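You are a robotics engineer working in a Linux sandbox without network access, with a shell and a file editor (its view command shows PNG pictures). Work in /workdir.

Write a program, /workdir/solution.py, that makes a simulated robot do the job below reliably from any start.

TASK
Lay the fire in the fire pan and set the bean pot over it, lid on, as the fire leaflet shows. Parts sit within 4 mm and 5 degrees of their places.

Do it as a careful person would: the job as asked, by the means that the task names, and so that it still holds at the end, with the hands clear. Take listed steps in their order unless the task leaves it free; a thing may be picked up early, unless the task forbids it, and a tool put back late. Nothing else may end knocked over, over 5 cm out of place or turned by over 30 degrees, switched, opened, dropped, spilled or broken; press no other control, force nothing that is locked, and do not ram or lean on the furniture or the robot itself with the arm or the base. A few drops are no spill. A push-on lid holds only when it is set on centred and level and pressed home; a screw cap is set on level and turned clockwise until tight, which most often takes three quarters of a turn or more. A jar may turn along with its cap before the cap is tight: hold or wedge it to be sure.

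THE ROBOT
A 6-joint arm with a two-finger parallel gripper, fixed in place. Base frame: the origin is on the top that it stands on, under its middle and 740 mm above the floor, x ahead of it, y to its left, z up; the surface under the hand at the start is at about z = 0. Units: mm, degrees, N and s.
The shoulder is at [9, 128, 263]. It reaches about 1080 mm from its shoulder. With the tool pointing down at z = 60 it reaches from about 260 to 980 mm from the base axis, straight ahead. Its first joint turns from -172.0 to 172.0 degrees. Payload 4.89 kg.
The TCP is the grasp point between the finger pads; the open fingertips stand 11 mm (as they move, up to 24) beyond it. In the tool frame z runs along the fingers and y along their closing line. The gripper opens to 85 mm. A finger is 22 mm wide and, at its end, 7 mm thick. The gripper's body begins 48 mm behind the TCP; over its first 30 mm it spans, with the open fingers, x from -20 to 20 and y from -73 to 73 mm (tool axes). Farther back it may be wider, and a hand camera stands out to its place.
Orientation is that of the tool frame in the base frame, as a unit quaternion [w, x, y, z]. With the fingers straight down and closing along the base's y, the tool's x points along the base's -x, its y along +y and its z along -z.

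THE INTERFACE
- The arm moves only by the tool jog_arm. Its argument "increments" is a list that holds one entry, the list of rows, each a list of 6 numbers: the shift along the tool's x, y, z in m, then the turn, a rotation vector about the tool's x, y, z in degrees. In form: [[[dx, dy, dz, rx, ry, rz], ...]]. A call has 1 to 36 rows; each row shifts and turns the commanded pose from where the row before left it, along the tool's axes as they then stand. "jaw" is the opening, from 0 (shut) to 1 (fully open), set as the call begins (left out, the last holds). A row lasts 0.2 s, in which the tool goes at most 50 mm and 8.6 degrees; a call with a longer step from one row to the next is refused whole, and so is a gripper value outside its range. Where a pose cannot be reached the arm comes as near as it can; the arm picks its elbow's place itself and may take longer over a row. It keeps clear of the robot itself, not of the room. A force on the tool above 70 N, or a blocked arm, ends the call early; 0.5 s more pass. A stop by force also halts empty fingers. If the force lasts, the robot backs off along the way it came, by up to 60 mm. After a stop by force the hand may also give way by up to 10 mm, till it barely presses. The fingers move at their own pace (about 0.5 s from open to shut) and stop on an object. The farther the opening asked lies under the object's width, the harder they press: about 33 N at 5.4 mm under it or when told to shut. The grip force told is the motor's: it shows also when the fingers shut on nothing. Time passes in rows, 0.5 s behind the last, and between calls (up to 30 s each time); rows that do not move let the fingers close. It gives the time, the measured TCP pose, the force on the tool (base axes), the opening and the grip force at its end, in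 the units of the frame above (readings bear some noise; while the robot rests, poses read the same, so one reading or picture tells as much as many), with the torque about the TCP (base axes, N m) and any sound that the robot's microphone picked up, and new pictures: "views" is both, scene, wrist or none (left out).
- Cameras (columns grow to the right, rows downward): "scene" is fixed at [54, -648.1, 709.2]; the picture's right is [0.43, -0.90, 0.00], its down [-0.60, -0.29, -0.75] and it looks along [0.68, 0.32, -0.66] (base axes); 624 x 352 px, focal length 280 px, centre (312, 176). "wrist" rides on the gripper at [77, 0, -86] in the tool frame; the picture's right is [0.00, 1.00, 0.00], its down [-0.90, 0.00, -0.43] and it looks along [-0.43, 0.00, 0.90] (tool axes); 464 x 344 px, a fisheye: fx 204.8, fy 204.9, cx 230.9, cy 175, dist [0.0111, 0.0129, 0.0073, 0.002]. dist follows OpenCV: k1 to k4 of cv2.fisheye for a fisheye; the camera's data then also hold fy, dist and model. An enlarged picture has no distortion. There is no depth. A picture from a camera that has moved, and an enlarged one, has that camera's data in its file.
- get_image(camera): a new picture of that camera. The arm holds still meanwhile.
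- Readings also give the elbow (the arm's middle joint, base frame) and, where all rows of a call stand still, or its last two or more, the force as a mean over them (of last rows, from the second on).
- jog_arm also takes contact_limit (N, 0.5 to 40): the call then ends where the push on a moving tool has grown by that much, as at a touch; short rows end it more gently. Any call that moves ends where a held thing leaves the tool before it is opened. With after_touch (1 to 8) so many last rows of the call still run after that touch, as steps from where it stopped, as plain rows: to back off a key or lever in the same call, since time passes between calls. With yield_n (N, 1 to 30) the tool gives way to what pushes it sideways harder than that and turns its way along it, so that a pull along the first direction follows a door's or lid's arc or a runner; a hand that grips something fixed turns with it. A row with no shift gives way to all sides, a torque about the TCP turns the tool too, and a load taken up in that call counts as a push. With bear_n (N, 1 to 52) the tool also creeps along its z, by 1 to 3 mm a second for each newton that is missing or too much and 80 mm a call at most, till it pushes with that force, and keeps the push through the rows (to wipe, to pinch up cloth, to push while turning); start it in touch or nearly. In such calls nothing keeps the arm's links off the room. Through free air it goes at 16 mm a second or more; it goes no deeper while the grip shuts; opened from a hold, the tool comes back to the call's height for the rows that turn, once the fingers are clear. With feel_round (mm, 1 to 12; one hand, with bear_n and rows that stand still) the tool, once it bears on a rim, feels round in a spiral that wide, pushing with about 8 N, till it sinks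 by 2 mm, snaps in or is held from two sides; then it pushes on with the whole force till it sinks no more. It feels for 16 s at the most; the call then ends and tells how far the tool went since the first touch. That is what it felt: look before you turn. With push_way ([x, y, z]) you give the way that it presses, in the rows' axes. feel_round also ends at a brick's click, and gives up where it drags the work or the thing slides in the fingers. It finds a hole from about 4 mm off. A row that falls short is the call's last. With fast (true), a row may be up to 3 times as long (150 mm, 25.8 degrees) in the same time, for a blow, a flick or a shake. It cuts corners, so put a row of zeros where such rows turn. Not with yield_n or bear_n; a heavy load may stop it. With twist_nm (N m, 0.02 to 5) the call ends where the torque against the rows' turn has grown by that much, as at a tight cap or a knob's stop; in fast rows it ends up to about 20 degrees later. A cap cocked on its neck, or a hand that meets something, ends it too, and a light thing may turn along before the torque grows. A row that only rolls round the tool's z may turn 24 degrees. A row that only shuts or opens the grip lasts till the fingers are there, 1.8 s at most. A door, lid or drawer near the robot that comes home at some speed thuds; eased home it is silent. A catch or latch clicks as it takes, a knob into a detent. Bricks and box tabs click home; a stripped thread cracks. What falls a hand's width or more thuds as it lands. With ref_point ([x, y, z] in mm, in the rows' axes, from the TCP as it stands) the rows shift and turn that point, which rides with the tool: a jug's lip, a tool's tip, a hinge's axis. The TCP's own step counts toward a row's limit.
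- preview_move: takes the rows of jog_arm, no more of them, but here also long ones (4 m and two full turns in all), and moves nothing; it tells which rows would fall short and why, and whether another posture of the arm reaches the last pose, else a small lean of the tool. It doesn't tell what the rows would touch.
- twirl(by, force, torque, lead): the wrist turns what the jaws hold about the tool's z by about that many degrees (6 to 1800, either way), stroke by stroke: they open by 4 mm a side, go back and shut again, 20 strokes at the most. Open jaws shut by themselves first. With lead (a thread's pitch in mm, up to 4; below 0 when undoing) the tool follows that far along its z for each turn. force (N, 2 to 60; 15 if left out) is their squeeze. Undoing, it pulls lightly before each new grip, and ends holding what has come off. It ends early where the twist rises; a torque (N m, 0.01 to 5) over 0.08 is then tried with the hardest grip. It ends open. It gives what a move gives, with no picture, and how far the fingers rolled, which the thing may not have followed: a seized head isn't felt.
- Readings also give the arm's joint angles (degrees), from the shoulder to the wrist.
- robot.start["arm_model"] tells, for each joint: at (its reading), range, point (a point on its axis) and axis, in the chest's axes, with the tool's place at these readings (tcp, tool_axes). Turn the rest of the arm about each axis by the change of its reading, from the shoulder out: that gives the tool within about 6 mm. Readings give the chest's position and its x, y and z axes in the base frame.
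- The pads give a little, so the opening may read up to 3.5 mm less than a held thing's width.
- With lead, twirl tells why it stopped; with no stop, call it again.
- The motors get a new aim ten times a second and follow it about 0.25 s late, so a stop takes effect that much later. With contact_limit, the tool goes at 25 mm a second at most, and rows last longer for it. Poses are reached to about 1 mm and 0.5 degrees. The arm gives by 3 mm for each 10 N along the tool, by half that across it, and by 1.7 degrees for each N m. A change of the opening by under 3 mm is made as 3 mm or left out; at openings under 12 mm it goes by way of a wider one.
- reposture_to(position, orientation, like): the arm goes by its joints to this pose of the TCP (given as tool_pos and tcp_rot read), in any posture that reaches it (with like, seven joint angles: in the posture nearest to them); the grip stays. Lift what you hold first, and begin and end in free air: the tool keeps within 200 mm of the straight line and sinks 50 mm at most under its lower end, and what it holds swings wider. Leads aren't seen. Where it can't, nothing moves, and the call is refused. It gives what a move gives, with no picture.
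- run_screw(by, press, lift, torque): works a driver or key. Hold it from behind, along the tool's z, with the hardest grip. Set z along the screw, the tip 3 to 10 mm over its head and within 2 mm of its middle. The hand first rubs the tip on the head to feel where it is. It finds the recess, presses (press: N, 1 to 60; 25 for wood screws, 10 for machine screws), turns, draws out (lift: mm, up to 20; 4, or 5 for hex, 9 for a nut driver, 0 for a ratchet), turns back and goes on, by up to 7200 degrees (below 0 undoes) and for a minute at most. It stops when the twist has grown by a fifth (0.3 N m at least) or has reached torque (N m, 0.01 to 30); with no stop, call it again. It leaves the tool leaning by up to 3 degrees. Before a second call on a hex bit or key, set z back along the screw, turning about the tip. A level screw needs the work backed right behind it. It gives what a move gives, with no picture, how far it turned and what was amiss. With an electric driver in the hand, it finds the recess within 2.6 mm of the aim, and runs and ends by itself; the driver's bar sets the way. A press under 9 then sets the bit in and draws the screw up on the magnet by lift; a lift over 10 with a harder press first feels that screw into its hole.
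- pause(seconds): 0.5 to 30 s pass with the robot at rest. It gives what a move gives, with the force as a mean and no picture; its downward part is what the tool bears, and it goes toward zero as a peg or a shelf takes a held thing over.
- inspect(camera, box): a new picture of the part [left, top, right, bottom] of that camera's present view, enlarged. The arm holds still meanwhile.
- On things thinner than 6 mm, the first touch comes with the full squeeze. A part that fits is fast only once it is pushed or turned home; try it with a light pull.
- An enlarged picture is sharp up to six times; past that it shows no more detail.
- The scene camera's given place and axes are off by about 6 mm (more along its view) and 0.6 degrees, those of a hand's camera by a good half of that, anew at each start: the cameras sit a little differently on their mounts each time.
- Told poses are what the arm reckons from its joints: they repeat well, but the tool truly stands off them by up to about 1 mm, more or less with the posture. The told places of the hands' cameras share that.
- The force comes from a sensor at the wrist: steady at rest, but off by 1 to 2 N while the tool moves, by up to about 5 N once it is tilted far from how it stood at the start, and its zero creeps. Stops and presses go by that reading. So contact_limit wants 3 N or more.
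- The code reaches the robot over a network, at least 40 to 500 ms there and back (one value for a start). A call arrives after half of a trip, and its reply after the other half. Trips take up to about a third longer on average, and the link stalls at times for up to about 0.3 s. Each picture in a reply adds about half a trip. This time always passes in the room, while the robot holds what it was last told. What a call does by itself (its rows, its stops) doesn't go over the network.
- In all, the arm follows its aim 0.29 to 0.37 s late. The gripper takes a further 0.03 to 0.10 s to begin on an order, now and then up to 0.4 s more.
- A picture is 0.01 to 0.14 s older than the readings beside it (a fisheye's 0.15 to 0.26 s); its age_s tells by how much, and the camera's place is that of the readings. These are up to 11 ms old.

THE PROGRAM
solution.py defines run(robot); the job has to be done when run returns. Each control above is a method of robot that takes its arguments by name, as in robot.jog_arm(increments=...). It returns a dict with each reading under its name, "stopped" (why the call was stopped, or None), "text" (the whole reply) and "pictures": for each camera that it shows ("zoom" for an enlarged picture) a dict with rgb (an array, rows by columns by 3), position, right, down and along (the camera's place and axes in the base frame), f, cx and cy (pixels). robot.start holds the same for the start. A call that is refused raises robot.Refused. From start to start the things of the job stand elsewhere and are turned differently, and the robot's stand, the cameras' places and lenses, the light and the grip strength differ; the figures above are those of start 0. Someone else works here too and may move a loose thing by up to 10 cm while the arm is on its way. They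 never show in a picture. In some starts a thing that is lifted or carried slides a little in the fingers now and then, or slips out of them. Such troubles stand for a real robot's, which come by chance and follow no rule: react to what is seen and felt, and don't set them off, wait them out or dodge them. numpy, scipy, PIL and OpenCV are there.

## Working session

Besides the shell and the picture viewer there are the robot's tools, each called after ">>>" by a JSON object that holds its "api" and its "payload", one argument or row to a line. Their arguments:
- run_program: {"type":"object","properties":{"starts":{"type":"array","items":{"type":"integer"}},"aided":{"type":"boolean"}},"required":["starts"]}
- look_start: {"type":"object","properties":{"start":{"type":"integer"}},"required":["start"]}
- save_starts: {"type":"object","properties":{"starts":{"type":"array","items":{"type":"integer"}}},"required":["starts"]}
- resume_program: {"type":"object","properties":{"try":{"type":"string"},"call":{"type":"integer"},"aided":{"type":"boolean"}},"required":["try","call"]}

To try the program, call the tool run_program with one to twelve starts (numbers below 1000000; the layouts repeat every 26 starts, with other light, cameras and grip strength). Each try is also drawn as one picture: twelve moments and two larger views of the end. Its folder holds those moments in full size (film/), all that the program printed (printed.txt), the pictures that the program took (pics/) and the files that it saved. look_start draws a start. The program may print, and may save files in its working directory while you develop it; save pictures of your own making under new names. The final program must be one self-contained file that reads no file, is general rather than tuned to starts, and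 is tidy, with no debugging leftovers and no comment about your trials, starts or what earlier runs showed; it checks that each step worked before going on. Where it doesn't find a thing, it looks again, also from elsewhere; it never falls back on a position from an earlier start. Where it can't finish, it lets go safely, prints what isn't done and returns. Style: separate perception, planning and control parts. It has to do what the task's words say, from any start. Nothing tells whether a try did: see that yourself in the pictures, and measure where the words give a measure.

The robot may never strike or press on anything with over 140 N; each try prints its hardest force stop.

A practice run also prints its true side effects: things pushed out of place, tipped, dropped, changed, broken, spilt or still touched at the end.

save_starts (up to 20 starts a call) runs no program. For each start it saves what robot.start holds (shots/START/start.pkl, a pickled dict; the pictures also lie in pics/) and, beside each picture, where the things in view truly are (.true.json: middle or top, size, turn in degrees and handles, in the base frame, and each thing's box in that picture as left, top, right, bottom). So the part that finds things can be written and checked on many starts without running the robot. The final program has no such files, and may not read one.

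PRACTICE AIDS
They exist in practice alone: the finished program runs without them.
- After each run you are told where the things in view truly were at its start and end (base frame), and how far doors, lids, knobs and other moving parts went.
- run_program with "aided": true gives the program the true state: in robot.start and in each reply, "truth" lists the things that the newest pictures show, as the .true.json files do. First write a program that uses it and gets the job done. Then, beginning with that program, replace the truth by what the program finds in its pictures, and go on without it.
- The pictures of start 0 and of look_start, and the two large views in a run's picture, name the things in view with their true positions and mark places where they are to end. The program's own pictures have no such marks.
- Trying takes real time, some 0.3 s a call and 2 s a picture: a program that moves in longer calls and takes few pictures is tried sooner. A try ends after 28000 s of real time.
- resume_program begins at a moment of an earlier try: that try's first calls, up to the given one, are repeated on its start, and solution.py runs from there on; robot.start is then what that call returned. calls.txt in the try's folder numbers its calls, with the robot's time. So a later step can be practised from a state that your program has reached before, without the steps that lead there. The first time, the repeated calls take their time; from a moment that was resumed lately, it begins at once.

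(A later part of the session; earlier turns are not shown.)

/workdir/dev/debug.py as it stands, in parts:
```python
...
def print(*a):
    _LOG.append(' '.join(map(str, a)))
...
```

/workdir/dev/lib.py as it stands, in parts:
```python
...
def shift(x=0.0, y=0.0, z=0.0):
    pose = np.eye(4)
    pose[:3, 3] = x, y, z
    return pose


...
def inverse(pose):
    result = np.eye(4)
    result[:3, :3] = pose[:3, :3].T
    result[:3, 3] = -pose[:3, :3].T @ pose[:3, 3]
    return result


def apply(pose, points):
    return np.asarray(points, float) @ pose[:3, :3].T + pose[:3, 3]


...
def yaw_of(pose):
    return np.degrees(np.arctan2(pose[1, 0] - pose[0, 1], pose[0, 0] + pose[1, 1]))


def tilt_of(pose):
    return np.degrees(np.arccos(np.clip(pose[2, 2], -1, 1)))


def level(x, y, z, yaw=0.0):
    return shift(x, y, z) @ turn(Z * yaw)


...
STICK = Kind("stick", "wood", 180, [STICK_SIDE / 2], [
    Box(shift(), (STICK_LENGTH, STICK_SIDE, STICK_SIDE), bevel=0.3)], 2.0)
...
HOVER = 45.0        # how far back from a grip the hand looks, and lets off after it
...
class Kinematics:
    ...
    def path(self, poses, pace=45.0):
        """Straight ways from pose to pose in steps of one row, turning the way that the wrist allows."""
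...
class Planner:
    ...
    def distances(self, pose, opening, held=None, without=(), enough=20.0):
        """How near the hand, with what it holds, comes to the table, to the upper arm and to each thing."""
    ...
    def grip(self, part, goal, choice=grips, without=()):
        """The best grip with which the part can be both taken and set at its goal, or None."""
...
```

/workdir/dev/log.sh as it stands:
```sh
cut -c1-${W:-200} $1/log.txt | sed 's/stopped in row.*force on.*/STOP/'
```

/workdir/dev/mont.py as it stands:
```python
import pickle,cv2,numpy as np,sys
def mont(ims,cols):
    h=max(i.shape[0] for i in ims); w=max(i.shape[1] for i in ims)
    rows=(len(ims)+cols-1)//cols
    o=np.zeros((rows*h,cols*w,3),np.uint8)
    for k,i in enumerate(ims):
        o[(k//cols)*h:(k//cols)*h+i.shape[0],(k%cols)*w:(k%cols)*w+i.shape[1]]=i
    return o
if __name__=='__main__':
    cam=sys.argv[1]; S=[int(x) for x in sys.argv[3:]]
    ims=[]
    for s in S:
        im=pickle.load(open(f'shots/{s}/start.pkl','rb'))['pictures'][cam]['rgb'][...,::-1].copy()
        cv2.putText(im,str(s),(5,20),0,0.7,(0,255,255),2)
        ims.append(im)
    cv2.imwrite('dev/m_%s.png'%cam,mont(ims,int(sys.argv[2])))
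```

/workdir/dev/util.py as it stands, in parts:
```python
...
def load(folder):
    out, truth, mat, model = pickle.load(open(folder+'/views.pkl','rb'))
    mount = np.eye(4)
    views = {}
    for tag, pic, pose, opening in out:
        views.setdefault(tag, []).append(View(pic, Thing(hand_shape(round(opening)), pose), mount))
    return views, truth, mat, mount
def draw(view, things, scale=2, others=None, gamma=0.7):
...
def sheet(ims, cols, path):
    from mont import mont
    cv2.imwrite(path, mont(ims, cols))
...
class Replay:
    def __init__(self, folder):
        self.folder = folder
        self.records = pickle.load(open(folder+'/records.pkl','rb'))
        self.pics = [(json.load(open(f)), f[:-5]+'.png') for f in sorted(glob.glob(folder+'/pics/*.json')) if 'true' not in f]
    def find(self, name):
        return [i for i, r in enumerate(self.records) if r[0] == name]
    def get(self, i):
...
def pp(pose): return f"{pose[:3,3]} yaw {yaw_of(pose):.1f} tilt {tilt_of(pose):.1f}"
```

>>> {"api": "run_program", "payload": {
  "starts": [62,64,68],
  "aided": true
}}

```text
start 62: the program ran to its end; ended at 642 s after 562 calls; force stops 0; side effects: none; picture: runs/034_start62/film.png
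truly, at the start (base frame, mm): fire grate middle [800.0, 193.0, 18.0], turned 0.0 degrees; fire starter middle [420.0, 21.0, 27.0], turned -131.0 degrees; kindling stick middle [595.0, 11.0, 21.0], turned 0.0 degrees; kindling stick middle [487.0, -58.0, 21.0], turned 10.0 degrees; kindling stick middle [790.0, 60.0, 21.0], turned 0.0 degrees; kindling stick middle [797.0, -11.0, 21.0], turned -177.0 degrees; kindling stick middle [787.0, -74.0, 17.0], turned 166.0 degrees; kindling stick middle [947.0, 60.0, 21.0], turned 0.0 degrees; kindling stick middle [947.0, 11.0, 21.0], turned 0.0 degrees; kindling stick middle [947.0, -38.0, 21.0], turned 0.0 degrees; steel leg middle [430.0, 83.0, 76.0], turned 0.0 degrees; steel leg middle [430.0, 138.0, 76.0], turned 0.0 degrees; steel leg middle [430.0, 193.0, 76.0], turned 0.0 degrees; steel leg middle [430.0, 248.0, 76.0], turned 0.0 degrees; pot ring middle [280.0, 173.0, 25.0], turned 0.0 degrees; blue bean pot middle [970.0, 189.0, 40.0], turned -37.0 degrees
truly, at the end (base frame, mm): fire grate middle [595.0, 163.0, 22.0], turned 0.0 degrees; fire starter middle [595.0, 164.0, 42.0], turned -90.0 degrees; kindling stick middle [596.0, 205.0, 36.0], turned 0.0 degrees; kindling stick middle [556.0, 164.0, 54.0], turned -90.0 degrees; kindling stick middle [596.0, 124.0, 36.0], turned 0.0 degrees; kindling stick middle [636.0, 163.0, 54.0], turned 90.0 degrees; kindling stick middle [595.0, 123.0, 72.0], turned -180.0 degrees; kindling stick middle [596.0, 203.0, 72.0], turned 0.0 degrees; kindling stick middle [635.0, 164.0, 90.0], turned 90.0 degrees; kindling stick middle [555.0, 163.0, 90.0], turned 90.0 degrees; steel leg middle [678.0, 80.0, 80.0], turned 0.0 degrees; steel leg middle [678.0, 246.0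, 80.0], turned 15.0 degrees; steel leg middle [512.0, 246.0, 80.0], turned 15.0 degrees; steel leg middle [512.0, 80.0, 80.0], turned -30.0 degrees; pot ring middle [595.0, 164.0, 130.0], turned 0.0 degrees; blue bean pot middle [595.0, 164.0, 162.0], turned -89.0 degrees

start 64: the program ran to its end; ended at 1487 s after 744 calls; force stops 0; side effects: bf starter on the floor; picture: runs/034_start64/film.png
truly, at the start (base frame, mm): fire grate middle [750.0, 193.0, 18.0], turned 0.0 degrees; fire starter middle [412.0, -89.0, 15.0], turned -172.0 degrees; kindling stick middle [545.0, 11.0, 21.0], turned 0.0 degrees; kindling stick middle [545.0, -38.0, 21.0], turned 0.0 degrees; kindling stick middle [740.0, 60.0, 21.0], turned 0.0 degrees; kindling stick middle [740.0, 11.0, 21.0], turned 0.0 degrees; kindling stick middle [697.0, -54.0, 21.0], turned -175.0 degrees; kindling stick middle [923.0, 71.0, 21.0], turned -158.0 degrees; kindling stick middle [939.0, 10.0, 21.0], turned 1.0 degrees; kindling stick middle [897.0, -38.0, 21.0], turned 0.0 degrees; steel leg middle [380.0, 83.0, 76.0], turned 0.0 degrees; steel leg middle [380.0, 138.0, 76.0], turned 0.0 degrees; steel leg middle [380.0, 193.0, 76.0], turned 0.0 degrees; steel leg middle [380.0, 248.0, 76.0], turned 0.0 degrees; pot ring middle [230.0, 173.0, 25.0], turned 0.0 degrees; blue bean pot middle [900.0, 183.0, 40.0], turned 0.0 degrees
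truly, at the end (base frame, mm): fire grate middle [544.0, 163.0, 22.0], turned 0.0 degrees; kindling stick middle [545.0, 11.0, 21.0], turned 0.0 degrees; kindling stick middle [545.0, -38.0, 21.0], turned 0.0 degrees; kindling stick middle [740.0, 60.0, 21.0], turned 0.0 degrees; kindling stick middle [740.0, 11.0, 21.0], turned 0.0 degrees; kindling stick middle [697.0, -54.0, 21.0], turned -175.0 degrees; kindling stick middle [923.0, 71.0, 21.0], turned -158.0 degrees; kindling stick middle [939.0, 10.0, 21.0], turned 1.0 degrees; kindling stick middle [897.0, -38.0, 21.0], turned 0.0 degrees; steel leg middle [380.0, 83.0, 76.0], turned 0.0 degrees; steel leg middle [380.0, 138.0, 76.0], turned 0.0 degrees; steel leg middle [380.0, 193.0, 76.0], turned 0.0 degrees; steel leg middle [380.0, 248.0, 76.0], turned 0.0 degrees; pot ring middle [230.0, 173.0, 25.0], turned 0.0 degrees; blue bean pot middle [900.0, 183.0, 40.0], turned 0.0 degrees; blue pot lid middle [242.0, -18.0, 31.0], turned 61.0 degrees

start 68: the program ran to its end; ended at 843 s after 623 calls; force stops 0; side effects: none; picture: runs/034_start68/film.png
truly, at the start (base frame, mm): fire grate middle [800.0, 143.0, 18.0], turned 0.0 degrees; fire starter middle [489.0, -90.0, 27.0], turned -30.0 degrees; kindling stick middle [595.0, -39.0, 21.0], turned 0.0 degrees; kindling stick middle [612.0, -87.0, 21.0], turned -17.0 degrees; kindling stick middle [790.0, 10.0, 21.0], turned 0.0 degrees; kindling stick middle [764.0, -41.0, 21.0], turned -7.0 degrees; kindling stick middle [790.0, -88.0, 21.0], turned 0.0 degrees; kindling stick middle [998.0, 35.0, 21.0], turned 174.0 degrees; kindling stick middle [947.0, -39.0, 21.0], turned 0.0 degrees; kindling stick middle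 [947.0, -88.0, 21.0], turned 0.0 degrees; steel leg middle [430.0, 33.0, 76.0], turned 0.0 degrees; steel leg middle [430.0, 88.0, 76.0], turned 0.0 degrees; steel leg middle [430.0, 143.0, 76.0], turned 0.0 degrees; steel leg middle [430.0, 198.0, 76.0], turned 0.0 degrees; pot ring middle [280.0, 123.0, 25.0], turned 0.0 degrees; blue bean pot middle [980.0, 153.0, 40.0], turned 160.0 degrees
truly, at the end (base frame, mm): fire grate middle [595.0, 112.0, 22.0], turned 0.0 degrees; fire starter middle [595.0, 113.0, 42.0], turned 0.0 degrees; kindling stick middle [595.0, 153.0, 36.0], turned 0.0 degrees; kindling stick middle [595.0, 72.0, 36.0], turned 0.0 degrees; kindling stick middle [555.0, 113.0, 54.0], turned 90.0 degrees; kindling stick middle [635.0, 113.0, 54.0], turned -90.0 degrees; kindling stick middle [596.0, 72.0, 72.0], turned 0.0 degrees; kindling stick middle [555.0, 113.0, 90.0], turned 90.0 degrees; kindling stick middle [595.0, 154.0, 72.0], turned 0.0 degrees; kindling stick middle [634.0, 114.0, 90.0], turned 90.0 degrees; steel leg middle [678.0, 30.0, 80.0], turned 15.0 degrees; steel leg middle [678.0, 197.0, 80.0], turned 15.0 degrees; steel leg middle [512.0, 196.0, 80.0], turned 0.0 degrees; steel leg middle [512.0, 30.0, 80.0], turned -15.0 degrees; pot ring middle [595.0, 113.0, 130.0], turned 0.0 degrees; blue bean pot middle [596.0, 113.0, 162.0], turned 88.0 degrees
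```

```bash
cd /workdir; W=260 sh dev/log.sh runs/034_start64 | head -50
```

```text
  calibrate 7 [544.08 163.02  11.96] yaw 0.1 tilt 0.0 [-2.39  3.1  -1.38] [-0.19  0.4  -0.17]
  [] update 5 cpu=41 built 0 lacking 1: grate [749, 193, 18]; ring [229, 173, 25]; pot [900, 183, 40]; lid [242, -18, 30]; stick [544, 10, 21]; stick [740, 60, 21]; stick [740, 10, 21]; stick [939, 10, 21]; stick [923, 71, 21]; stick [545, -39, 21]; stick [697
  [] update 4 cpu=63 built 0 lacking 1: grate [749, 193, 18]; ring [229, 173, 25]; pot [900, 183, 40]; lid [242, -18, 30]; stick [740, 60, 21]; stick [740, 10, 21]; stick [923, 71, 21]; stick [545, -39, 21]; stick [697, -54, 21]; stick [897, -39, 21]; starter 
== grate t=107.5 cpu=63: [748.92 193.05  12.  ] yaw 0.1 tilt 0.0 grip at [-0.   -0.   18.97] lean 0 open 78 joints [715.26  85.03 -85.29]
  [1] confirm grate True [748.29 193.51  12.  ] yaw 0.2 tilt 0.0 sup [0.93] | est-true [-1.71  0.51 -0.5 ] 0.2 T0
  [2] confirm grate True [748.56 193.15  12.  ] yaw 0.1 tilt 0.0 sup [0.9, 0.95] | est-true [-1.44  0.15 -0.5 ] 0.1 T0
    touch 10 True t=118.8 at [748.2 193.2  30.2] err [-0.36  0.05 -1.05] w=78.0 F=[0.1, 0.0, 0.6]
    shut 1 True t=120.7 at [747.6 192.9  30.6] err [-0.96 -0.25 -0.65] w=69.4 F=[-1.8, -0.3, -0.2]
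  [3] side True pan 0.69/650
  [4] side True pan 0.69/416
  inhand grate share 0.89 shift [ 0.05  0.88 -0.28] rot [-0.06 -0.15 -0.08] world [542.57 162.79  47.38] yaw 0.2 tilt 0.2 | est-true [-1.44 -0.23  0.88] 0.2 T0
  [5] drift [-0.46 -0.07]
    touch 3 True t=130.9 at [543.8 162.9  49. ] err [-0.86 -0.21 -0.42] w=69.4 F=[0.7, 0.0, -6.0]
  inhand grate share 0.87 shift [ 0.09  0.15 -0.36] rot [-0.01 -0.12 -0.  ] world [542.82 162.7   31.54] yaw 0.2 tilt 0.3 | est-true [-1.19 -0.33  1.04] 0.2 T0
  [6] drift [-0.95 -0.13]
    touch 1 True t=133.6 at [543.9 163.   43.7] err [-0.59 -0.18 -0.36] w=69.4 F=[0.2, -0.1, -5.7]
    touch 12 False t=136.1 at [543.8 163.1  34.7] err [-0.42 -0.08  7.14] w=69.4 F=[0.0, -0.3, -4.8]
  proud 1.1
  [7] LAID grate True share 0.93 off [-1.06  0.11] yaw 0.1 | est-true [-0.98  0.13 -0.5 ] 0.2 T0
NOTE clear [('starter', 413, -90, 15)]
== starter t=140.2 cpu=65: [412.52 -89.9   15.  ] yaw 9.0 tilt 0.0 grip at [-0.    0.   24.14] lean 0 open 44 joints [363.61 146.34 -44.91]
  [8] confirm starter True [410.99 -88.55  15.  ] yaw 7.3 tilt 0.0 sup [0.89] | est-true [-1.01  0.45  0.  ] -0.7 T90
  [9] confirm starter True [412.03 -88.93  15.  ] yaw 8.9 tilt 0.0 sup [0.87, 0.94] | est-true [0.03 0.07 0.  ] 0.9 T90
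    touch 10 True t=152.1 at [411.7 -88.7  39.2] err [-0.33  0.23  0.06] w=44.1 F=[-0.1, 0.2, 0.0]
    shut 1 True t=153.4 at [411.7 -88.7  39.3] err [-0.33  0.23  0.16] w=30.0 F=[-1.3, 0.7, 3.9]
  [10] side True pan 0.66/344 gra 0.89/230
  SPOT [411.49 -70.36  27.04] yaw -0.0 tilt 0.0
    touch 18 False t=161.9 at [410.6 -70.2  51.2] err [-0.6   0.16 11.96] w=30.0 F=[0.6, -0.6, 0.1]
  proud -0.0
    jog 4 True t=164.8 at [410.4 -70.3  95.9] err [-0.74  0.05 -0.3 ] w=43.7 F=[0.3, -0.4, -0.5] REPLY heard: thud
== starter t=164.8 cpu=65: [411.49 -70.36  27.04] yaw -0.0 tilt 0.0 grip at [-0.    0.   12.64] lean 0 open 50 joints [358.28 147.18 -33.27]
  [11] confirm starter False [411.49 -70.36  27.04] yaw -0.0 tilt 0.0 sup [-0.02] | est-true [507.49 185.64 752.04] -0.0 T90
TROUBLE the fire starter - it is no longer where it was t=167.7
  [15] update 4 cpu=94 built 1 lacking 2: ring [228, 173, 25]; pot [900, 183, 40]; lid [242, -18, 30]; stick [740, 62, 21]; stick [740, 13, 21]; stick [923, 71, 21]; stick [544, -37, 21]; stick [696, -52, 21]; stick [897, -39, 21]; leg [380, 138, 76]; leg [379
  [19] update 4 cpu=111 built 1 lacking 1: ring [228, 172, 25]; pot [900, 183, 40]; lid [242, -18, 30]; stick [740, 62, 21]; stick [740, 13, 21]; stick [923, 71, 21]; stick [897, -39, 21]; leg [380, 137, 76]; leg [379, 192, 76]; stick [544, 11, 21]; stick [939
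  [23] update 4 cpu=132 built 1 lacking 1: ring [229, 173, 25]; pot [900, 183, 40]; lid [242, -18, 30]; stick [739, 60, 21]; stick [739, 11, 21]; stick [923, 71, 21]; leg [380, 137, 76]; leg [379, 192, 76]; stick [544, 11, 21]; stick [939, 10, 21]; leg [379, 8
  [27] update 4 cpu=144 built 1 lacking 1: ring [229, 173, 25]; pot [900, 183, 40]; lid [242, -18, 30]; stick [739, 60, 21]; stick [739, 11, 21]; stick [923, 71, 21]; stick [544, 11, 21]; stick [939, 10, 21]; leg [379, 83, 76]; leg [379, 248, 76]; stick [545, 
  [31] update 4 cpu=159 built 1 lacking 1: ring [229, 173, 25]; pot [900, 183, 40]; lid [242, -18, 30]; stick [739, 11, 21]; stick [923, 71, 21]; stick [544, 11, 21]; stick [939, 10, 21]; leg [379, 83, 76]; leg [379, 248, 76]; stick [545, -38, 21]; stick [897,
TROUBLE the fire starter - it is nowhere to be seen t=325.2
  [35] update 4 cpu=174 built 1 lacking 1: ring [228, 173, 25]; pot [900, 183, 40]; lid [241, -18, 30]; stick [739, 11, 21]; stick [923, 71, 21]; stick [544, 11, 21]; stick [939, 10, 21]; leg [379, 248, 76]; stick [897, -39, 21]; stick [696, -52, 21]; leg [379
  [39] update 4 cpu=193 built 1 lacking 1: ring [227, 173, 25]; pot [900, 183, 40]; lid [241, -18, 30]; stick [739, 11, 21]; stick [923, 71, 21]; stick [544, 11, 21]; stick [939, 10, 21]; leg [379, 248, 76]; stick [897, -39, 21]; stick [739, 62, 21]; leg [380,
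  [43] update 4 cpu=213 built 1 lacking 1: ring [229, 173, 25]; pot [900, 183, 40]; lid [241, -18, 30]; stick [739, 11, 21]; stick [923, 71, 21]; stick [544, 11, 21]; stick [939, 10, 21]; leg [379, 248, 76]; stick [739, 62, 21]; leg [380, 82, 76]; leg [379, 13
  [47] update 4 cpu=224 built 1 lacking 1: ring [229, 173, 25]; pot [900, 183, 40]; lid [241, -18, 30]; stick [739, 11, 21]; stick [923, 71, 21]; stick [544, 11, 21]; stick [939, 10, 21]; leg [379, 248, 76]; stick [739, 60, 21]; leg [380, 82, 76]; leg [379, 13
  [51] update 4 cpu=237 built 1 lacking 1: ring [229, 173, 25]; pot [900, 183, 40]; lid [241, -18, 30]; stick [739, 11, 21]; stick [923, 71, 21]; stick [544, 11, 21]; stick [939, 10, 21]; leg [379, 248, 76]; stick [739, 60, 21]; leg [379, 83, 76]; stick [545, 
TROUBLE the fire starter - it is nowhere to be seen t=484.1
  [55] update 4 cpu=252 built 1 lacking 1: ring [228, 173, 25]; pot [900, 183, 40]; lid [241, -18, 30]; stick [740, 13, 21]; stick [923, 71, 21]; stick [544, 11, 21]; stick [939, 10, 21]; leg [379, 248, 76]; stick [740, 62, 21]; stick [544, -37, 21]; stick [69
  [59] update 4 cpu=272 built 1 lacking 1: ring [227, 173, 25]; pot [900, 183, 40]; lid [241, -18, 30]; stick [740, 13, 21]; stick [923, 71, 21]; stick [544, 11, 21]; stick [939, 10, 21]; leg [379, 248, 76]; stick [739, 61, 21]; stick [897, -39, 21]; leg [380,
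  [63] update 4 cpu=294 built 1 lacking 1: ring [229, 173, 25]; pot [900, 183, 40]; lid [241, -18, 30]; stick [739, 11, 21]; stick [544, 11, 21]; stick [939, 10, 21]; leg [379, 248, 76]; stick [739, 61, 21]; leg [379, 83, 76]; leg [379, 138, 76]; stick [545, -
  [67] update 4 cpu=306 built 1 lacking 1: ring [229, 173, 25]; pot [900, 183, 40]; lid [241, -18, 30]; stick [739, 11, 21]; stick [544, 11, 21]; stick [939, 10, 21]; leg [379, 248, 76]; stick [739, 61, 21]; leg [379, 83, 76]; leg [379, 138, 76]; stick [545, -
  [71] update 4 cpu=321 built 1 lacking 1: ring [229, 173, 25]; pot [900, 183, 40]; lid [241, -18, 30]; stick [739, 11, 21]; stick [544, 11, 21]; stick [939, 10, 21]; leg [379, 248, 76]; leg [379, 83, 76]; leg [379, 138, 76]; stick [545, -38, 21]; stick [697, 
```

```bash
cd /workdir; grep -h "TROUBLE\|NOTE\|SCORE" runs/034_start62/log.txt runs/034_start68/log.txt | cut -c1-200; echo; W=220 sh dev/log.sh runs/034_start68 | tail -32
```

```text
TROUBLE a stick of layer 4 - it slipped out of the fingers t=315.6
SCORE gra 0.5/0 sta 1.0/0 sti 2.2/0 sti 1.4/0 sti 1.4/0 sti 1.0/0 sti 0.0/0 sti 1.0/0 sti 1.0/0 sti 0.0/0 leg 0.1/-0 leg 0.1/-0 leg 0.1/0 leg 0.1/0 rin 1.0/0 pot 1.0/1 lid ?
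TROUBLE a stick of layer 3 - it slipped out of the fingers t=329.8
TROUBLE a stick of layer 3 - the pan or a part in it has been moved t=372.1
TROUBLE the bean pot - it slipped out of the fingers t=719.9
SCORE gra 1.1/0 sta 0.0/0 sti 0.0/0 sti 1.0/0 sti 0.0/0 sti 0.0/0 sti 1.4/0 sti 1.0/0 sti 1.4/0 sti 0.0/0 leg 1.0/-0 leg 0.1/0 leg 0.1/-0 leg 0.1/0 rin 0.0/0 pot 1.0/-2 lid ?

    shut 1 True t=752.6 at [936.8 204.7  75.3] err [ 0.54 -0.47  1.  ] w=4.9 F=[0.9, -1.0, 0.9]
  [129] side True pan 0.55/435 leg 0.47/78 leg 0.61/84 leg 0.58/79 rin 0.85/548
  [130] side True pan 0.55/435 leg 0.42/78 leg 0.59/84 leg 0.53/79 rin 0.86/400
  inhand pot share 0.91 shift [-1.66  3.38  3.6 ] rot [-4.13 -1.65 -0.11] world [597.85 113.48 155.05] yaw 0.2 tilt 4.7 | est-true [-1.26 -1.49 -0.04] 2.2 T5
  [131] drift [0. 0.]
    touch 2 True t=765.8 at [629.  146.8 206.3] err [ 0.02 -0.63  0.14] w=4.3 F=[0.2, 0.6, -4.9]
  inhand pot share 0.92 shift [0.06 0.01 0.01] rot [ 0.18 -0.05  0.53] world [594.74 112.1  143.24] yaw -0.2 tilt 0.2 | est-true [-1.29 -1.8   0.24] 1.8 T1
  [132] drift [0. 0.]
    touch 1 True t=768.7 at [628.6 146.6 201.9] err [ 0.14 -0.73  0.55] w=4.3 F=[0.2, 0.3, -4.9]
    touch 7 False t=770.6 at [628.6 147.  197.9] err [ 0.22 -0.37  6.58] w=4.3 F=[0.8, 0.6, -5.3]
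  proud 0.5
  [133] LAID pot True share 0.94 off [ 0.49 -0.05] yaw -0.6 | est-true [-1.22 -0.28  0.  ] 1.4 T0
== lid t=774.9 cpu=62: [ 295.09 -103.     12.  ] yaw 0.0 tilt 0.0 grip at [ 2.96 -2.96 45.62] lean 15 open 42 joints [319.87 151.86  -7.6 ]
  [134] confirm lid True [ 295.74 -102.56   12.  ] yaw 0.0 tilt 0.0 sup [0.97]
  [135] confirm lid True [ 295.45 -102.84   12.  ] yaw 0.0 tilt 0.0 sup [0.93, 0.95]
    touch 10 True t=789.0 at [ 298.7 -105.9   56.9] err [ 0.59 -0.41 -0.84] w=42.0 F=[1.5, 0.5, -0.3]
    shut 1 True t=790.9 at [ 298.7 -105.8   56.9] err [ 0.59 -0.31 -0.84] w=22.0 F=[0.5, 0.2, -0.8]
  [136] side True pan 0.50/90 leg 0.62/84 leg 0.00/0 rin 0.82/52 pot 0.00/0
  [137] side True pan 0.56/435 leg 0.60/84 leg 0.54/79 rin 0.90/327 pot 0.71/286
  inhand lid share 0.92 shift [ 1.07 -0.78 -1.09] rot [ 0.18 -0.11  0.05] world [594.34 111.62 215.62] yaw 45.2 tilt 0.2
  [138] drift [0.02 1.86]
    touch 3 True t=804.8 at [600.8 115.1 241.9] err [ 0.67 -0.12 -0.77] w=22.0 F=[0.4, 0.5, -1.8]
  inhand lid share 0.93 shift [-0.16  0.26 -0.45] rot [-0.04 -0.08 -0.08] world [595.81 114.49 198.81] yaw 45.3 tilt 0.3
  [139] drift [-0.22  1.54]
    touch 1 True t=807.7 at [599.5 114.7 236.5] err [ 0.07  0.03 -0.72] w=22.0 F=[0.8, 0.5, -1.7]
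    touch 12 False t=810.3 at [600.1 114.4 228. ] err [ 0.4  -0.27  7.66] w=21.5 F=[0.8, 0.5, -0.8]
  proud 1.8
  [140] LAID lid True share 0.94 off [1.05 0.85] yaw 0.0
  [144] update 4 cpu=68 built 17 lacking 0: 
  [145] side True pan 0.55/435 leg 0.54/79 rin 0.89/327 pot 0.51/178 lid 0.64/200
The fire is laid and the pot stands over it, lid on.
SCORE gra 1.1/0 sta 0.0/0 sti 0.0/0 sti 1.0/0 sti 0.0/0 sti 0.0/0 sti 1.4/0 sti 1.0/0 sti 1.4/0 sti 0.0/0 leg 1.0/-0 leg 0.1/0 leg 0.1/-0 leg 0.1/0 rin 0.0/0 pot 1.0/-2 lid ?
```

```bash
cd /workdir; export OMP_NUM_THREADS=1 OPENBLAS_NUM_THREADS=1; cat > dev/t30.py <<'E'
from util import *
import os
for f in sorted(glob.glob('/workdir/runs/03[0-4]_start*')+glob.glob('/workdir/runs/029_start*')):
    if not os.path.exists(f+'/records.pkl'): continue
    R=Replay(f)
    i=R.find('update')[0]
    (scene,views),k=R.get(i)
    rel=inverse(scene.mat.pose)@scene.pan.pose
    print(os.path.basename(f), 'pan in mat', rel[:2,3], round(yaw_of(rel),2), 'mat', pp(scene.mat.pose))
    if f.endswith('034_start64'):
        sheet([draw(v,[scene.mat],1.5) for v in views[:4]],2,'/workdir/dev/o.png')
E
cd dev; python t30.py
```

```text
029_start17 pan in mat [-0.53 57.16] -0.06 mat [595.68  55.2    0.05] yaw 0.2 tilt 0.0
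029_start18 pan in mat [-0.76 57.29] 0.17 mat [547.15  55.17   0.11] yaw -0.1 tilt 0.0
029_start20 pan in mat [-0.02 55.62] 0.42 mat [544.27 108.67   0.01] yaw -0.3 tilt 0.0
029_start24 pan in mat [-0.62 57.52] 0.09 mat [546.93 105.77   0.01] yaw -0.1 tilt 0.0
030_start17 pan in mat [-0.44 57.27] -0.03 mat [595.66  55.33   0.05] yaw 0.2 tilt 0.0
030_start32 pan in mat [-0.96 57.35] 0.07 mat [545.5    6.88  -0.01] yaw 0.1 tilt 0.0
030_start45 pan in mat [-2.05 65.03] 2.79 mat [593.37  97.77   0.03] yaw -2.8 tilt 0.0
030_start47 pan in mat [-0.84 55.84] 0.44 mat [545.9    8.07   0.11] yaw -0.4 tilt 0.0
030_start49 pan in mat [-0.63 57.69] 0.14 mat [595.11  55.53  -0.11] yaw 0.0 tilt 0.0
030_start51 pan in mat [-0.43 57.14] 0.09 mat [596.98  56.02  -0.02] yaw 0.1 tilt 0.0
031_start17 pan in mat [-0.35 57.18] -0.03 mat [595.49  55.3    0.06] yaw 0.2 tilt 0.0
032_start52 pan in mat [-0.96 57.29] 0.2 mat [595.4   56.31   0.01] yaw -0.1 tilt 0.0
032_start53 pan in mat [-0.16 55.83] 0.48 mat [545.97 107.19  -0.02] yaw -0.5 tilt 0.0
032_start54 pan in mat [-0.32 57.44] 0.04 mat [ 594.76 -243.51    0.08] yaw 0.0 tilt 0.0
032_start55 pan in mat [-0.76 56.09] 0.46 mat [595.74  56.21  -0.07] yaw -0.3 tilt 0.0
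032_start56 pan in mat [-0.33 93.16] 0.09 mat [544.72 -30.06   0.06] yaw -0.0 tilt 0.0
032_start57 pan in mat [-0.76 57.15] 0.19 mat [ 460.05 -380.77   -0.09] yaw -45.1 tilt 0.0
032_start59 pan in mat [-0.62 57.16] 0.13 mat [594.8  106.94   0.03] yaw -0.0 tilt 0.0
032_start60 pan in mat [-0.51 57.6 ] 0.11 mat [ 459.5  -382.02    0.03] yaw -44.9 tilt 0.0
034_start62 pan in mat [-0.77 55.48] 0.49 mat [595.14 108.16   0.09] yaw -0.4 tilt 0.0
034_start64 pan in mat [-47.47  93.42] 0.15 mat [591.53  69.59   0.02] yaw -0.0 tilt 0.0
034_start68 pan in mat [-0.31 57.82] 0.0 mat [594.65  54.95   0.04] yaw 0.0 tilt 0.0
```

View /workdir/dev/o.png

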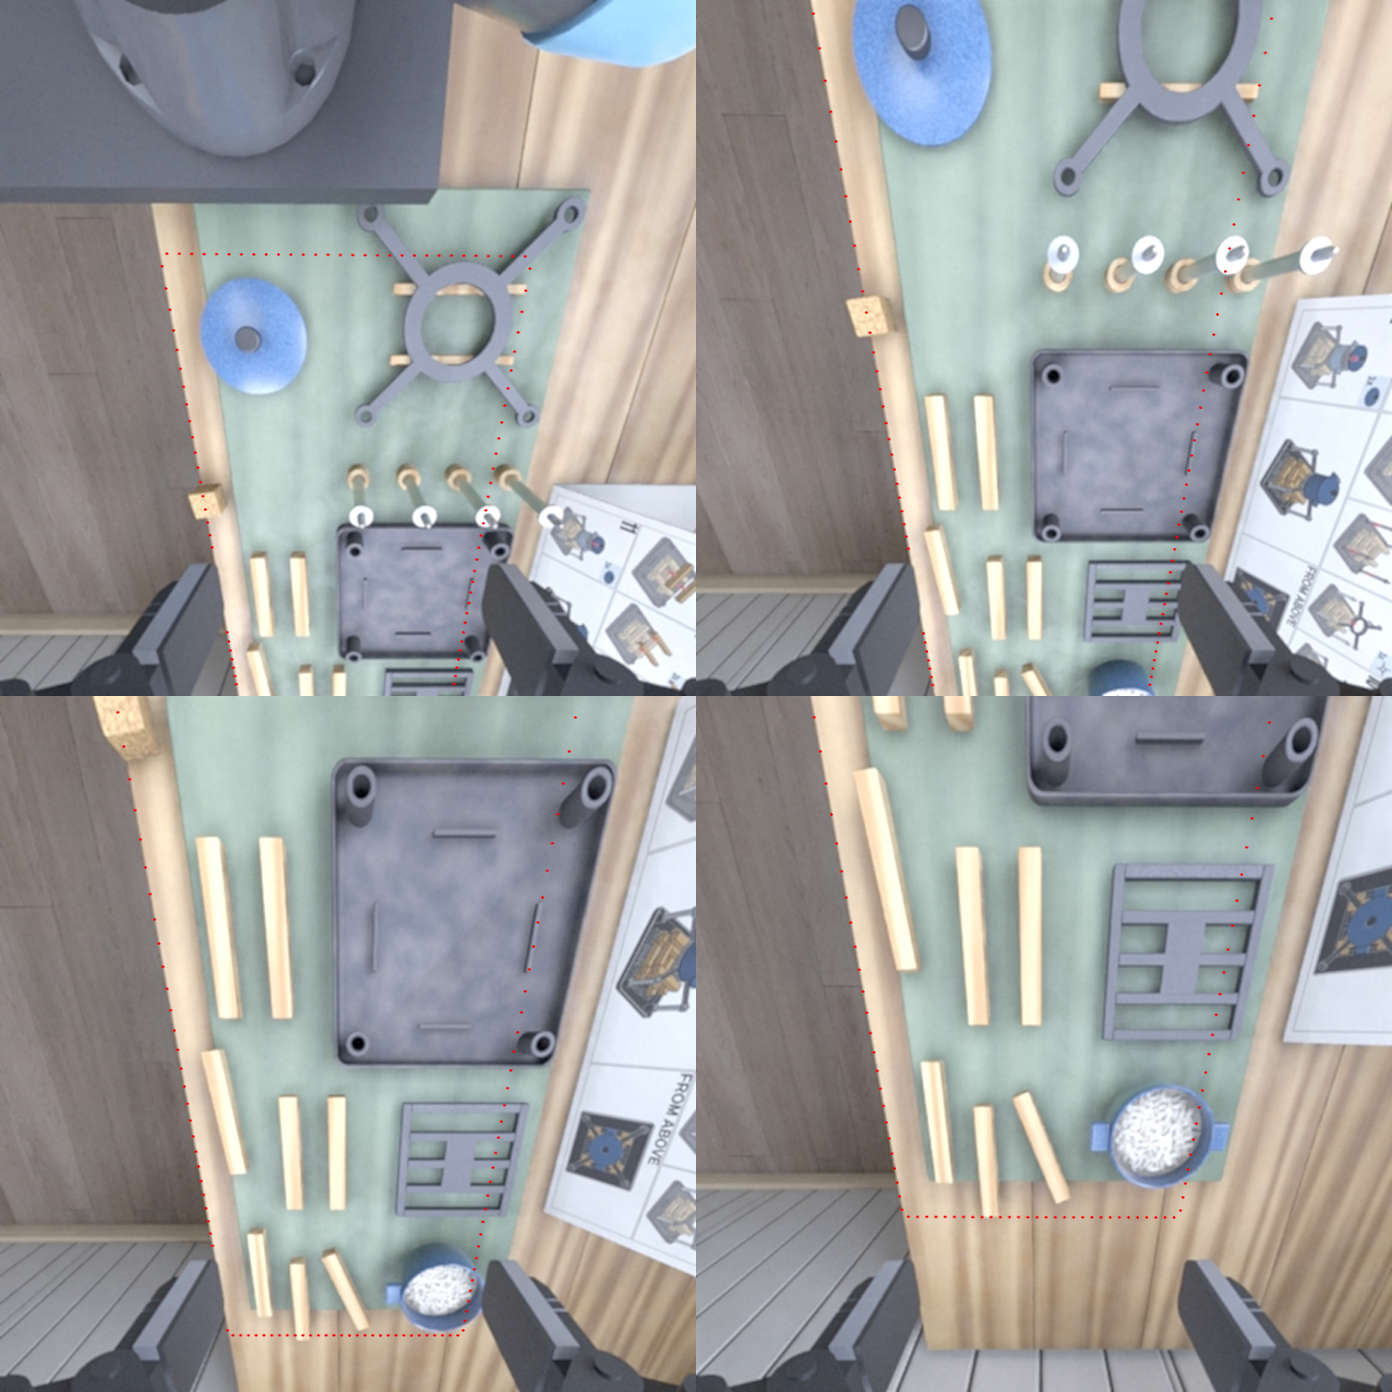

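```bash
cd /workdir; ls runs/033_start68/pics | tail -4; cat runs/033_start68/pics/$(ls runs/033_start68/pics | grep json | tail -1); echo; awk '$2>690 && $2<830' runs/033_start68/calls.txt | tr '\n' ';'; echo; cat dev/m.py; python - <<'E'
import json,glob
for i,f in enumerate(sorted(glob.glob('/workdir/runs/033_start68/pics/*.json'))):
    j=json.load(open(f)); 
    if i>118: print(f[-16:], j.get('time_s'), [round(x) for x in j.get('camera',j)['position']], end=' | ')
E
```

```text
798_zoom.json
798_zoom.png
801_zoom.json
801_zoom.png
{"position": [54.8, -498.1, 550.3], "right": [0.3717, -0.9283, 0.0], "down": [-0.4449, -0.1782, -0.8777], "along": [0.8148, 0.3263, -0.4793], "f": 901.3, "cx": 692.4, "cy": 102.2, "age_s": 0.054}
502 691.1 s jog_arm;503 692.4 s pause;504 692.7 s inspect;505 693.1 s preview_move;506 696.3 s jog_arm;507 697.6 s pause;508 697.9 s inspect;509 698.3 s preview_move;510 701.6 s jog_arm;511 702.9 s pause;512 703.2 s inspect;513 703.6 s preview_move;514 706.2 s jog_arm;515 707.5 s pause;516 707.8 s inspect;517 710.3 s preview_move;518 715.0 s jog_arm;519 716.2 s pause;520 716.5 s inspect;521 717.0 s preview_move;522 719.4 s jog_arm;523 720.7 s pause;524 720.9 s inspect;525 725.0 s jog_arm;526 726.3 s jog_arm;527 727.6 s pause;528 727.9 s inspect;529 729.6 s jog_arm;530 730.0 s preview_move;531 734.7 s jog_arm;532 736.0 s pause;533 736.2 s inspect;534 737.9 s pause;535 738.1 s inspect;536 739.8 s jog_arm;537 741.0 s pause;538 741.3 s inspect;539 742.6 s jog_arm;540 744.4 s jog_arm;541 745.7 s jog_arm;542 747.4 s jog_arm;543 748.7 s pause;544 748.9 s inspect;545 749.9 s preview_move;546 753.0 s jog_arm;547 754.2 s pause;548 754.5 s inspect;549 755.0 s preview_move;550 756.5 s jog_arm;551 757.8 s pause;552 758.1 s inspect;553 761.2 s jog_arm;554 763.2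 s jog_arm;555 764.5 s pause;556 764.7 s inspect;557 766.2 s jog_arm;558 766.8 s preview_move;559 768.6 s jog_arm;560 768.9 s preview_move;561 771.3 s jog_arm;562 772.6 s pause;563 772.9 s inspect;564 773.3 s preview_move;565 775.6 s jog_arm;566 776.9 s pause;567 777.2 s inspect;568 777.6 s preview_move;569 780.9 s jog_arm;570 782.2 s pause;571 782.5 s inspect;572 782.9 s preview_move;573 785.2 s jog_arm;574 786.5 s pause;575 786.8 s inspect;576 792.6 s preview_move;577 795.9 s jog_arm;578 797.2 s pause;579 797.5 s inspect;580 797.9 s preview_move;581 800.4 s jog_arm;582 801.6 s pause;583 801.9 s inspect;584 802.4 s preview_move;585 805.7 s jog_arm;586 806.9 s pause;587 807.2 s inspect;588 807.6 s preview_move;589 809.9 s jog_arm;590 811.2 s pause;591 811.5 s inspect;592 819.0 s preview_move;593 822.3 s jog_arm;594 823.6 s pause;595 823.8 s inspect;596 824.4 s preview_move;597 825.9 s jog_arm;598 827.2 s pause;599 827.5 s inspect;
import sys,cv2
sys.path.insert(0,'/workdir/dev')
from mont import mont
out=sys.argv[1]; cols=int(sys.argv[2]); sc=float(sys.argv[3])
ims=[]
for f in sys.argv[4:]:
    im=cv2.imread(f); im=cv2.resize(im,None,fx=sc,fy=sc,interpolation=cv2.INTER_CUBIC if sc>=1 else cv2.INTER_AREA)
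    cv2.putText(im,f.split('/')[-1][:-4],(5,14),0,0.45,(0,255,255),1); ims.append(im)
cv2.imwrite(out,mont(ims,cols))
cs/520_zoom.json None [55, -498, 550] | cs/522_zoom.json None [546, 152, 294] | cs/525_zoom.json None [548, 151, 277] | cs/531_zoom.json None [558, 153, 294] | cs/535_zoom.json None [867, 185, 288] | cs/539_zoom.json None [896, 117, 205] | cs/544_zoom.json None [55, -498, 550] | cs/551_zoom.json None [804, 28, 372] | cs/555_zoom.json None [803, 300, 384] | cs/559_zoom.json None [770, 144, 392] | cs/563_zoom.json None [896, 115, 414] | cs/567_zoom.json None [862, 122, 287] | cs/572_zoom.json None [890, 193, 206] | cs/576_zoom.json None [55, -498, 550] | cs/581_zoom.json None [55, -498, 550] | cs/583_zoom.json None [592, 204, 306] | cs/586_zoom.json None [580, 206, 294] | cs/592_zoom.json None [577, 205, 333] | cs/596_zoom.json None [246, -190, 248] | cs/601_zoom.json None [270, -77, 204] | cs/605_zoom.json None [55, -498, 550] | cs/612_zoom.json None [374, -292, 392] | cs/616_zoom.json None [374, -18, 392] | cs/620_zoom.json None [270, -189, 392] | cs/624_zoom.json None [544, -189, 392] | cs/628_zoom.json None [560, -24, 392] | cs/633_zoom.json None [559, 250, 392] | cs/637_zoom.json None [456, 78, 392] | cs/641_zoom.json None [730, 78, 392] | cs/645_zoom.json None [576, 22, 419] | cs/649_zoom.json None [515, 125, 355] | cs/657_zoom.json None [562, -21, 392] | cs/662_zoom.json None [562, 253, 392] | cs/666_zoom.json None [458, 82, 392] | cs/670_zoom.json None [732, 82, 392] | cs/674_zoom.json None [554, 35, 420] | cs/678_zoom.json None [522, 146, 353] | cs/686_zoom.json None [562, -21, 393] | cs/690_zoom.json None [561, 253, 392] | cs/695_zoom.json None [458, 83, 392] | cs/699_zoom.json None [731, 83, 392] | cs/703_zoom.json None [605, 17, 416] | cs/707_zoom.json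 None [526, 99, 358] | cs/711_zoom.json None [562, -21, 392] | cs/715_zoom.json None [562, 253, 392] | cs/719_zoom.json None [458, 82, 391] | cs/723_zoom.json None [732, 82, 391] | cs/728_zoom.json None [534, 47, 419] | cs/732_zoom.json None [541, 159, 358] | cs/740_zoom.json None [563, -21, 392] | cs/744_zoom.json None [563, 252, 392] | cs/748_zoom.json None [459, 81, 392] | cs/752_zoom.json None [732, 82, 392] | cs/757_zoom.json None [537, 194, 415] | cs/761_zoom.json None [535, 70, 353] | cs/769_zoom.json None [563, -20, 392] | cs/773_zoom.json None [562, 255, 392] | cs/777_zoom.json None [458, 83, 392] | cs/781_zoom.json None [732, 83, 391] | cs/785_zoom.json None [560, -24, 392] | cs/789_zoom.json None [560, 251, 392] | cs/794_zoom.json None [456, 79, 392] | cs/798_zoom.json None [730, 80, 391] | cs/801_zoom.json None [55, -498, 550] | 
```

```bash
cd /workdir/runs/033_start68/pics; python /workdir/dev/m.py /workdir/dev/o.png 4 0.75 596_zoom.png 601_zoom.png 605_zoom.png 612_zoom.png 616_zoom.png 624_zoom.png 628_zoom.png 645_zoom.png 649_zoom.png 785_zoom.png 798_zoom.png 801_zoom.png; cd ../../033_start62/pics; python - <<'E'
import json,glob
for i,f in enumerate(sorted(glob.glob('/workdir/runs/033_start62/pics/*.json'))):
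    j=json.load(open(f)); 
    if i>18: print(f[-13:-10], [round(x) for x in j.get('camera',j)['position']], end=' | ')
E
awk '$2>118 && $2<260' ../calls.txt | grep -v "preview\|pause" | tr '\n' ';'
```

```text
083 [361, 73, 170] | 088 [224, 648, 709] | 094 [224, 648, 709] | 096 [517, 165, 166] | 099 [517, 165, 149] | 106 [517, 164, 185] | 111 [561, -91, 250] | 116 [485, 12, 171] | 120 [561, -126, 391] | 125 [561, 148, 392] | 129 [458, -21, 392] | 134 [731, -21, 392] | 139 [514, -63, 250] | 143 [440, 41, 171] | 150 [515, -97, 391] | 155 [516, 175, 391] | 159 [412, 6, 391] | 163 [686, 6, 391] | 168 [514, -64, 250] | 172 [439, 40, 170] | 179 [515, -98, 392] | 183 [515, 175, 391] | 188 [413, 6, 391] | 192 [686, 5, 392] | 197 [580, -64, 249] | 201 [584, 39, 170] | 208 [514, -97, 392] | 212 [516, 176, 392] | 217 [412, 7, 392] | 221 [685, 6, 393] | 226 [594, -65, 249] | 230 [487, 41, 192] | 237 [515, -96, 391] | 241 [517, 176, 391] | 245 [413, 7, 391] | 249 [685, 6, 392] | 254 [514, -63, 250] | 258 [440, 41, 171] | 264 [515, -98, 392] | 269 [516, 176, 391] | 273 [413, 7, 391] | 277 [686, 6, 392] | 282 [581, -64, 250] | 286 [585, 38, 169] | 292 [515, -98, 392] | 296 [516, 176, 392] | 301 [412, 7, 392] | 305 [686, 6, 393] | 310 [595, -66, 249] | 314 [488, 41, 192] | 320 [515, -98, 392] | 324 [517, 176, 391] | 328 [412, 7, 391] | 333 [685, 6, 391] | 337 [513, -64, 250] | 341 [440, 41, 170] | 86 118.2 s jog_arm;87 119.3 s jog_arm;88 120.8 s jog_arm;90 122.0 s inspect;92 125.7 s jog_arm;94 126.9 s inspect;96 129.4 s jog_arm;98 130.6 s inspect;100 133.4 s jog_arm;102 134.6 s inspect;104 136.8 s jog_arm;106 138.0 s inspect;108 141.2 s jog_arm;110 142.4 s inspect;112 144.8 s jog_arm;114 145.9 s inspect;116 161.3 s jog_arm;118 162.5 s inspect;120 164.2 s jog_arm;122 165.4 s inspect;123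 168.0 s jog_arm;124 168.9 s jog_arm;126 172.1 s jog_arm;128 173.3 s inspect;130 176.4 s jog_arm;132 177.6 s inspect;134 180.8 s jog_arm;136 182.0 s inspect;138 184.4 s jog_arm;140 185.5 s inspect;142 198.6 s jog_arm;144 199.7 s inspect;146 201.5 s jog_arm;148 202.7 s inspect;149 205.2 s jog_arm;150 206.3 s jog_arm;152 209.5 s jog_arm;154 210.7 s inspect;156 213.8 s jog_arm;158 215.0 s inspect;160 218.2 s jog_arm;162 219.4 s inspect;164 222.5 s jog_arm;166 223.6 s inspect;168 241.8 s jog_arm;170 243.0 s inspect;172 244.7 s jog_arm;174 245.8 s inspect;175 248.4 s jog_arm;176 249.3 s jog_arm;178 255.3 s jog_arm;180 256.5 s inspect;182 259.6 s jog_arm;
```

View /workdir/dev/o.png

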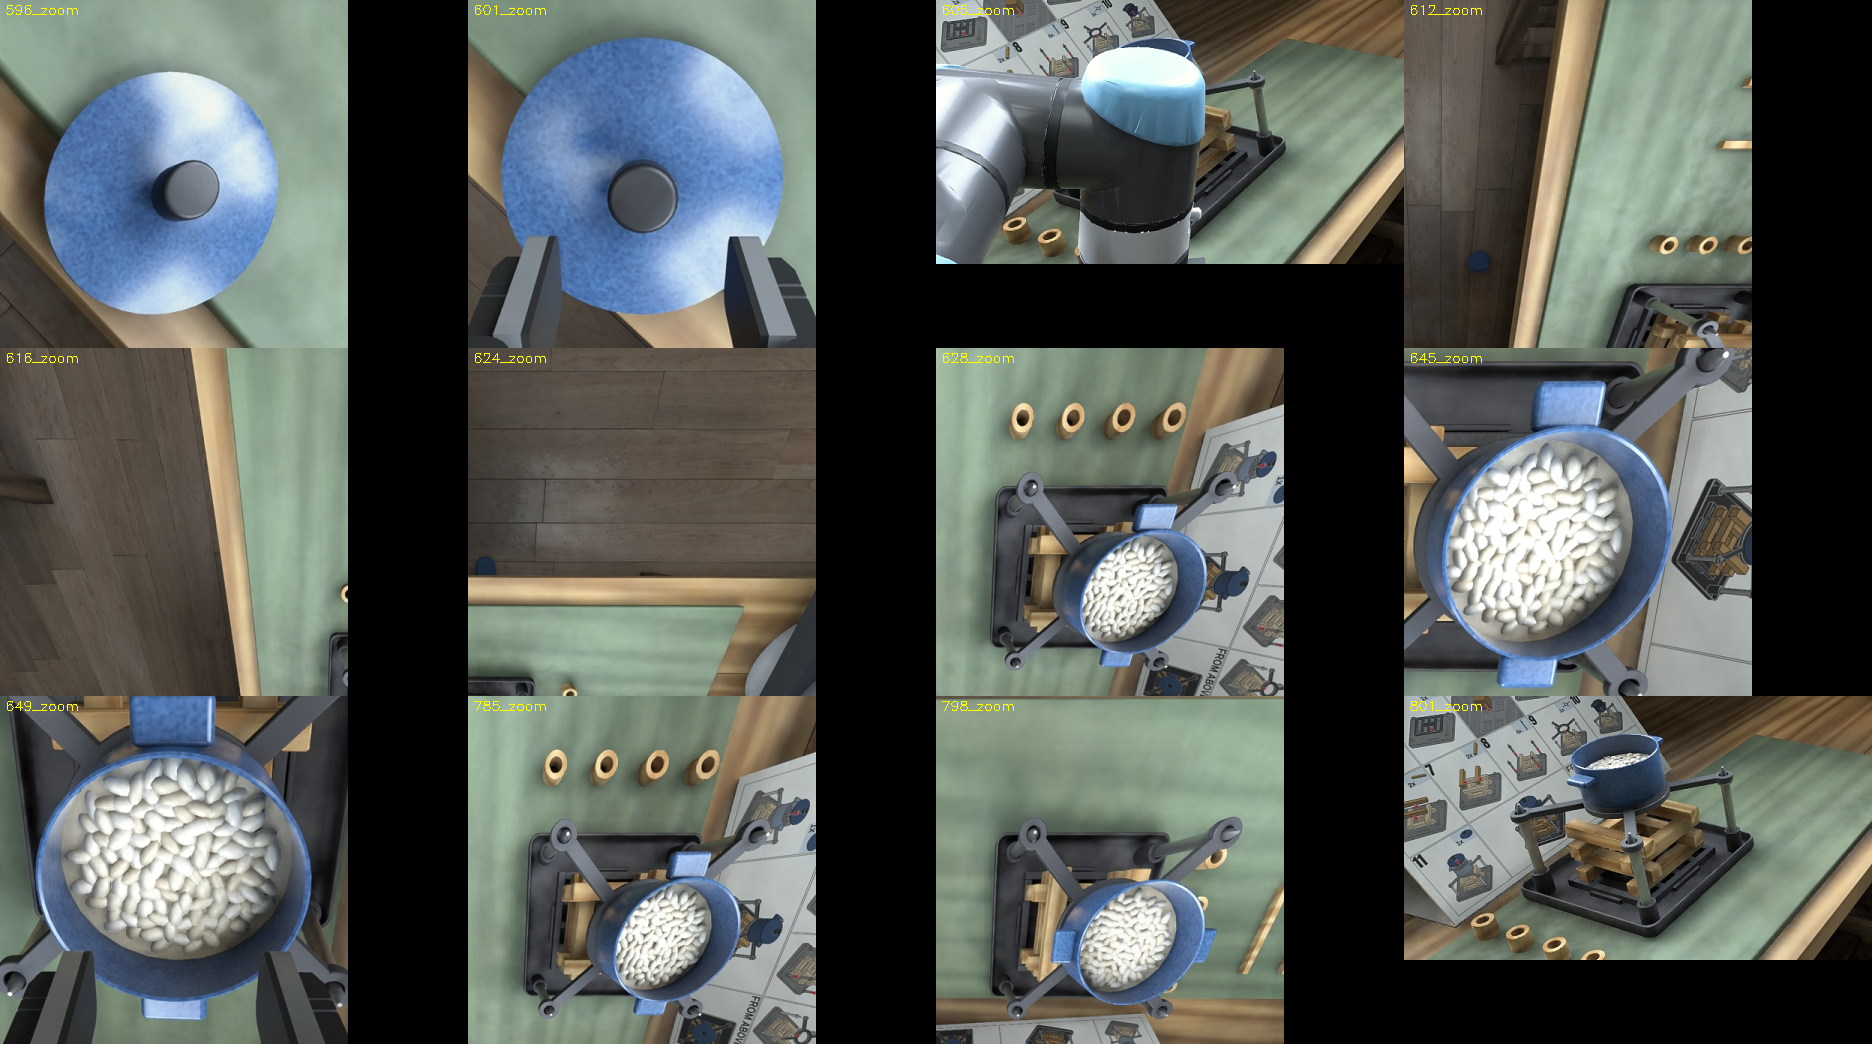

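```bash
cd /workdir/runs/033_start62/pics; python /workdir/dev/m.py /workdir/dev/o.png 3 1.0 139_zoom.png 143_zoom.png 201_zoom.png 230_zoom.png 337_zoom.png 341_zoom.png; cd /workdir/dev; export OMP_NUM_THREADS=1 OPENBLAS_NUM_THREADS=1; cat > t31.py <<'E'
from util import *
R=Replay('/workdir/runs/034_start62')
for i in R.find('grip'):
    (planner,part,goal,*r),k=R.get(i)
    if part.shape is STICK: break
scene=planner.scene
print(pp(scene.pan.pose), pp(part.pose))
part.pose=level(550,38,21,-1)
for n in range(9):
    g=planner.grip(part,goal)
    if not g: print(None); break
    pose=part.pose@g.pose
    print(pose[:3,3], 'lean',round(180-tilt_of(pose)), g.opening, round(g.cost,1), planner.distances(pose,g.opening,without=[part])[:6], 'cam', apply(pose@shift(z=-HOVER),planner.eye))
    planner.mishaps.append(pose)
E
python t31.py
```

```text
[594.78 163.65  12.  ] yaw 0.1 tilt 0.0 [594.72  10.76  21.  ] yaw -0.0 tilt 0.0
[518.    38.56  39.8 ] lean 0 28 2.1 [16.01 20.    3.9  20.    1.06 20.  ] cam [440.23  40.54 170.91]
[518.    38.56  39.8 ] lean 0 28 2.1 [16.01 20.    3.9  20.    1.06 20.  ] cam [440.23  40.54 170.91]
[518.    38.56  39.8 ] lean 0 28 2.1 [16.01 20.    3.9  20.    1.06 20.  ] cam [595.78  36.57 170.91]
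[515.58  38.6   42.1 ] lean 20 28 2.4 [15.98 20.    3.87 20.    1.19 20.  ] cam [487.33  39.72 191.91]
[518.    38.56  39.8 ] lean 0 28 2.1 [16.01 20.    3.9  20.    1.06 20.  ] cam [440.23  40.54 170.91]
[518.    38.56  39.8 ] lean 0 28 2.1 [16.01 20.    3.9  20.    1.06 20.  ] cam [595.78  36.57 170.91]
[515.58  38.6   42.1 ] lean 20 28 2.4 [15.98 20.    3.87 20.    1.19 20.  ] cam [487.33  39.72 191.91]
[518.    38.56  39.8 ] lean 0 28 2.1 [16.01 20.    3.9  20.    1.06 20.  ] cam [440.23  40.54 170.91]
[504.43  38.8   42.1 ] lean 20 28 2.4 [15.98 20.    3.87 20.    1.2  20.  ] cam [532.68  37.67 191.91]
```

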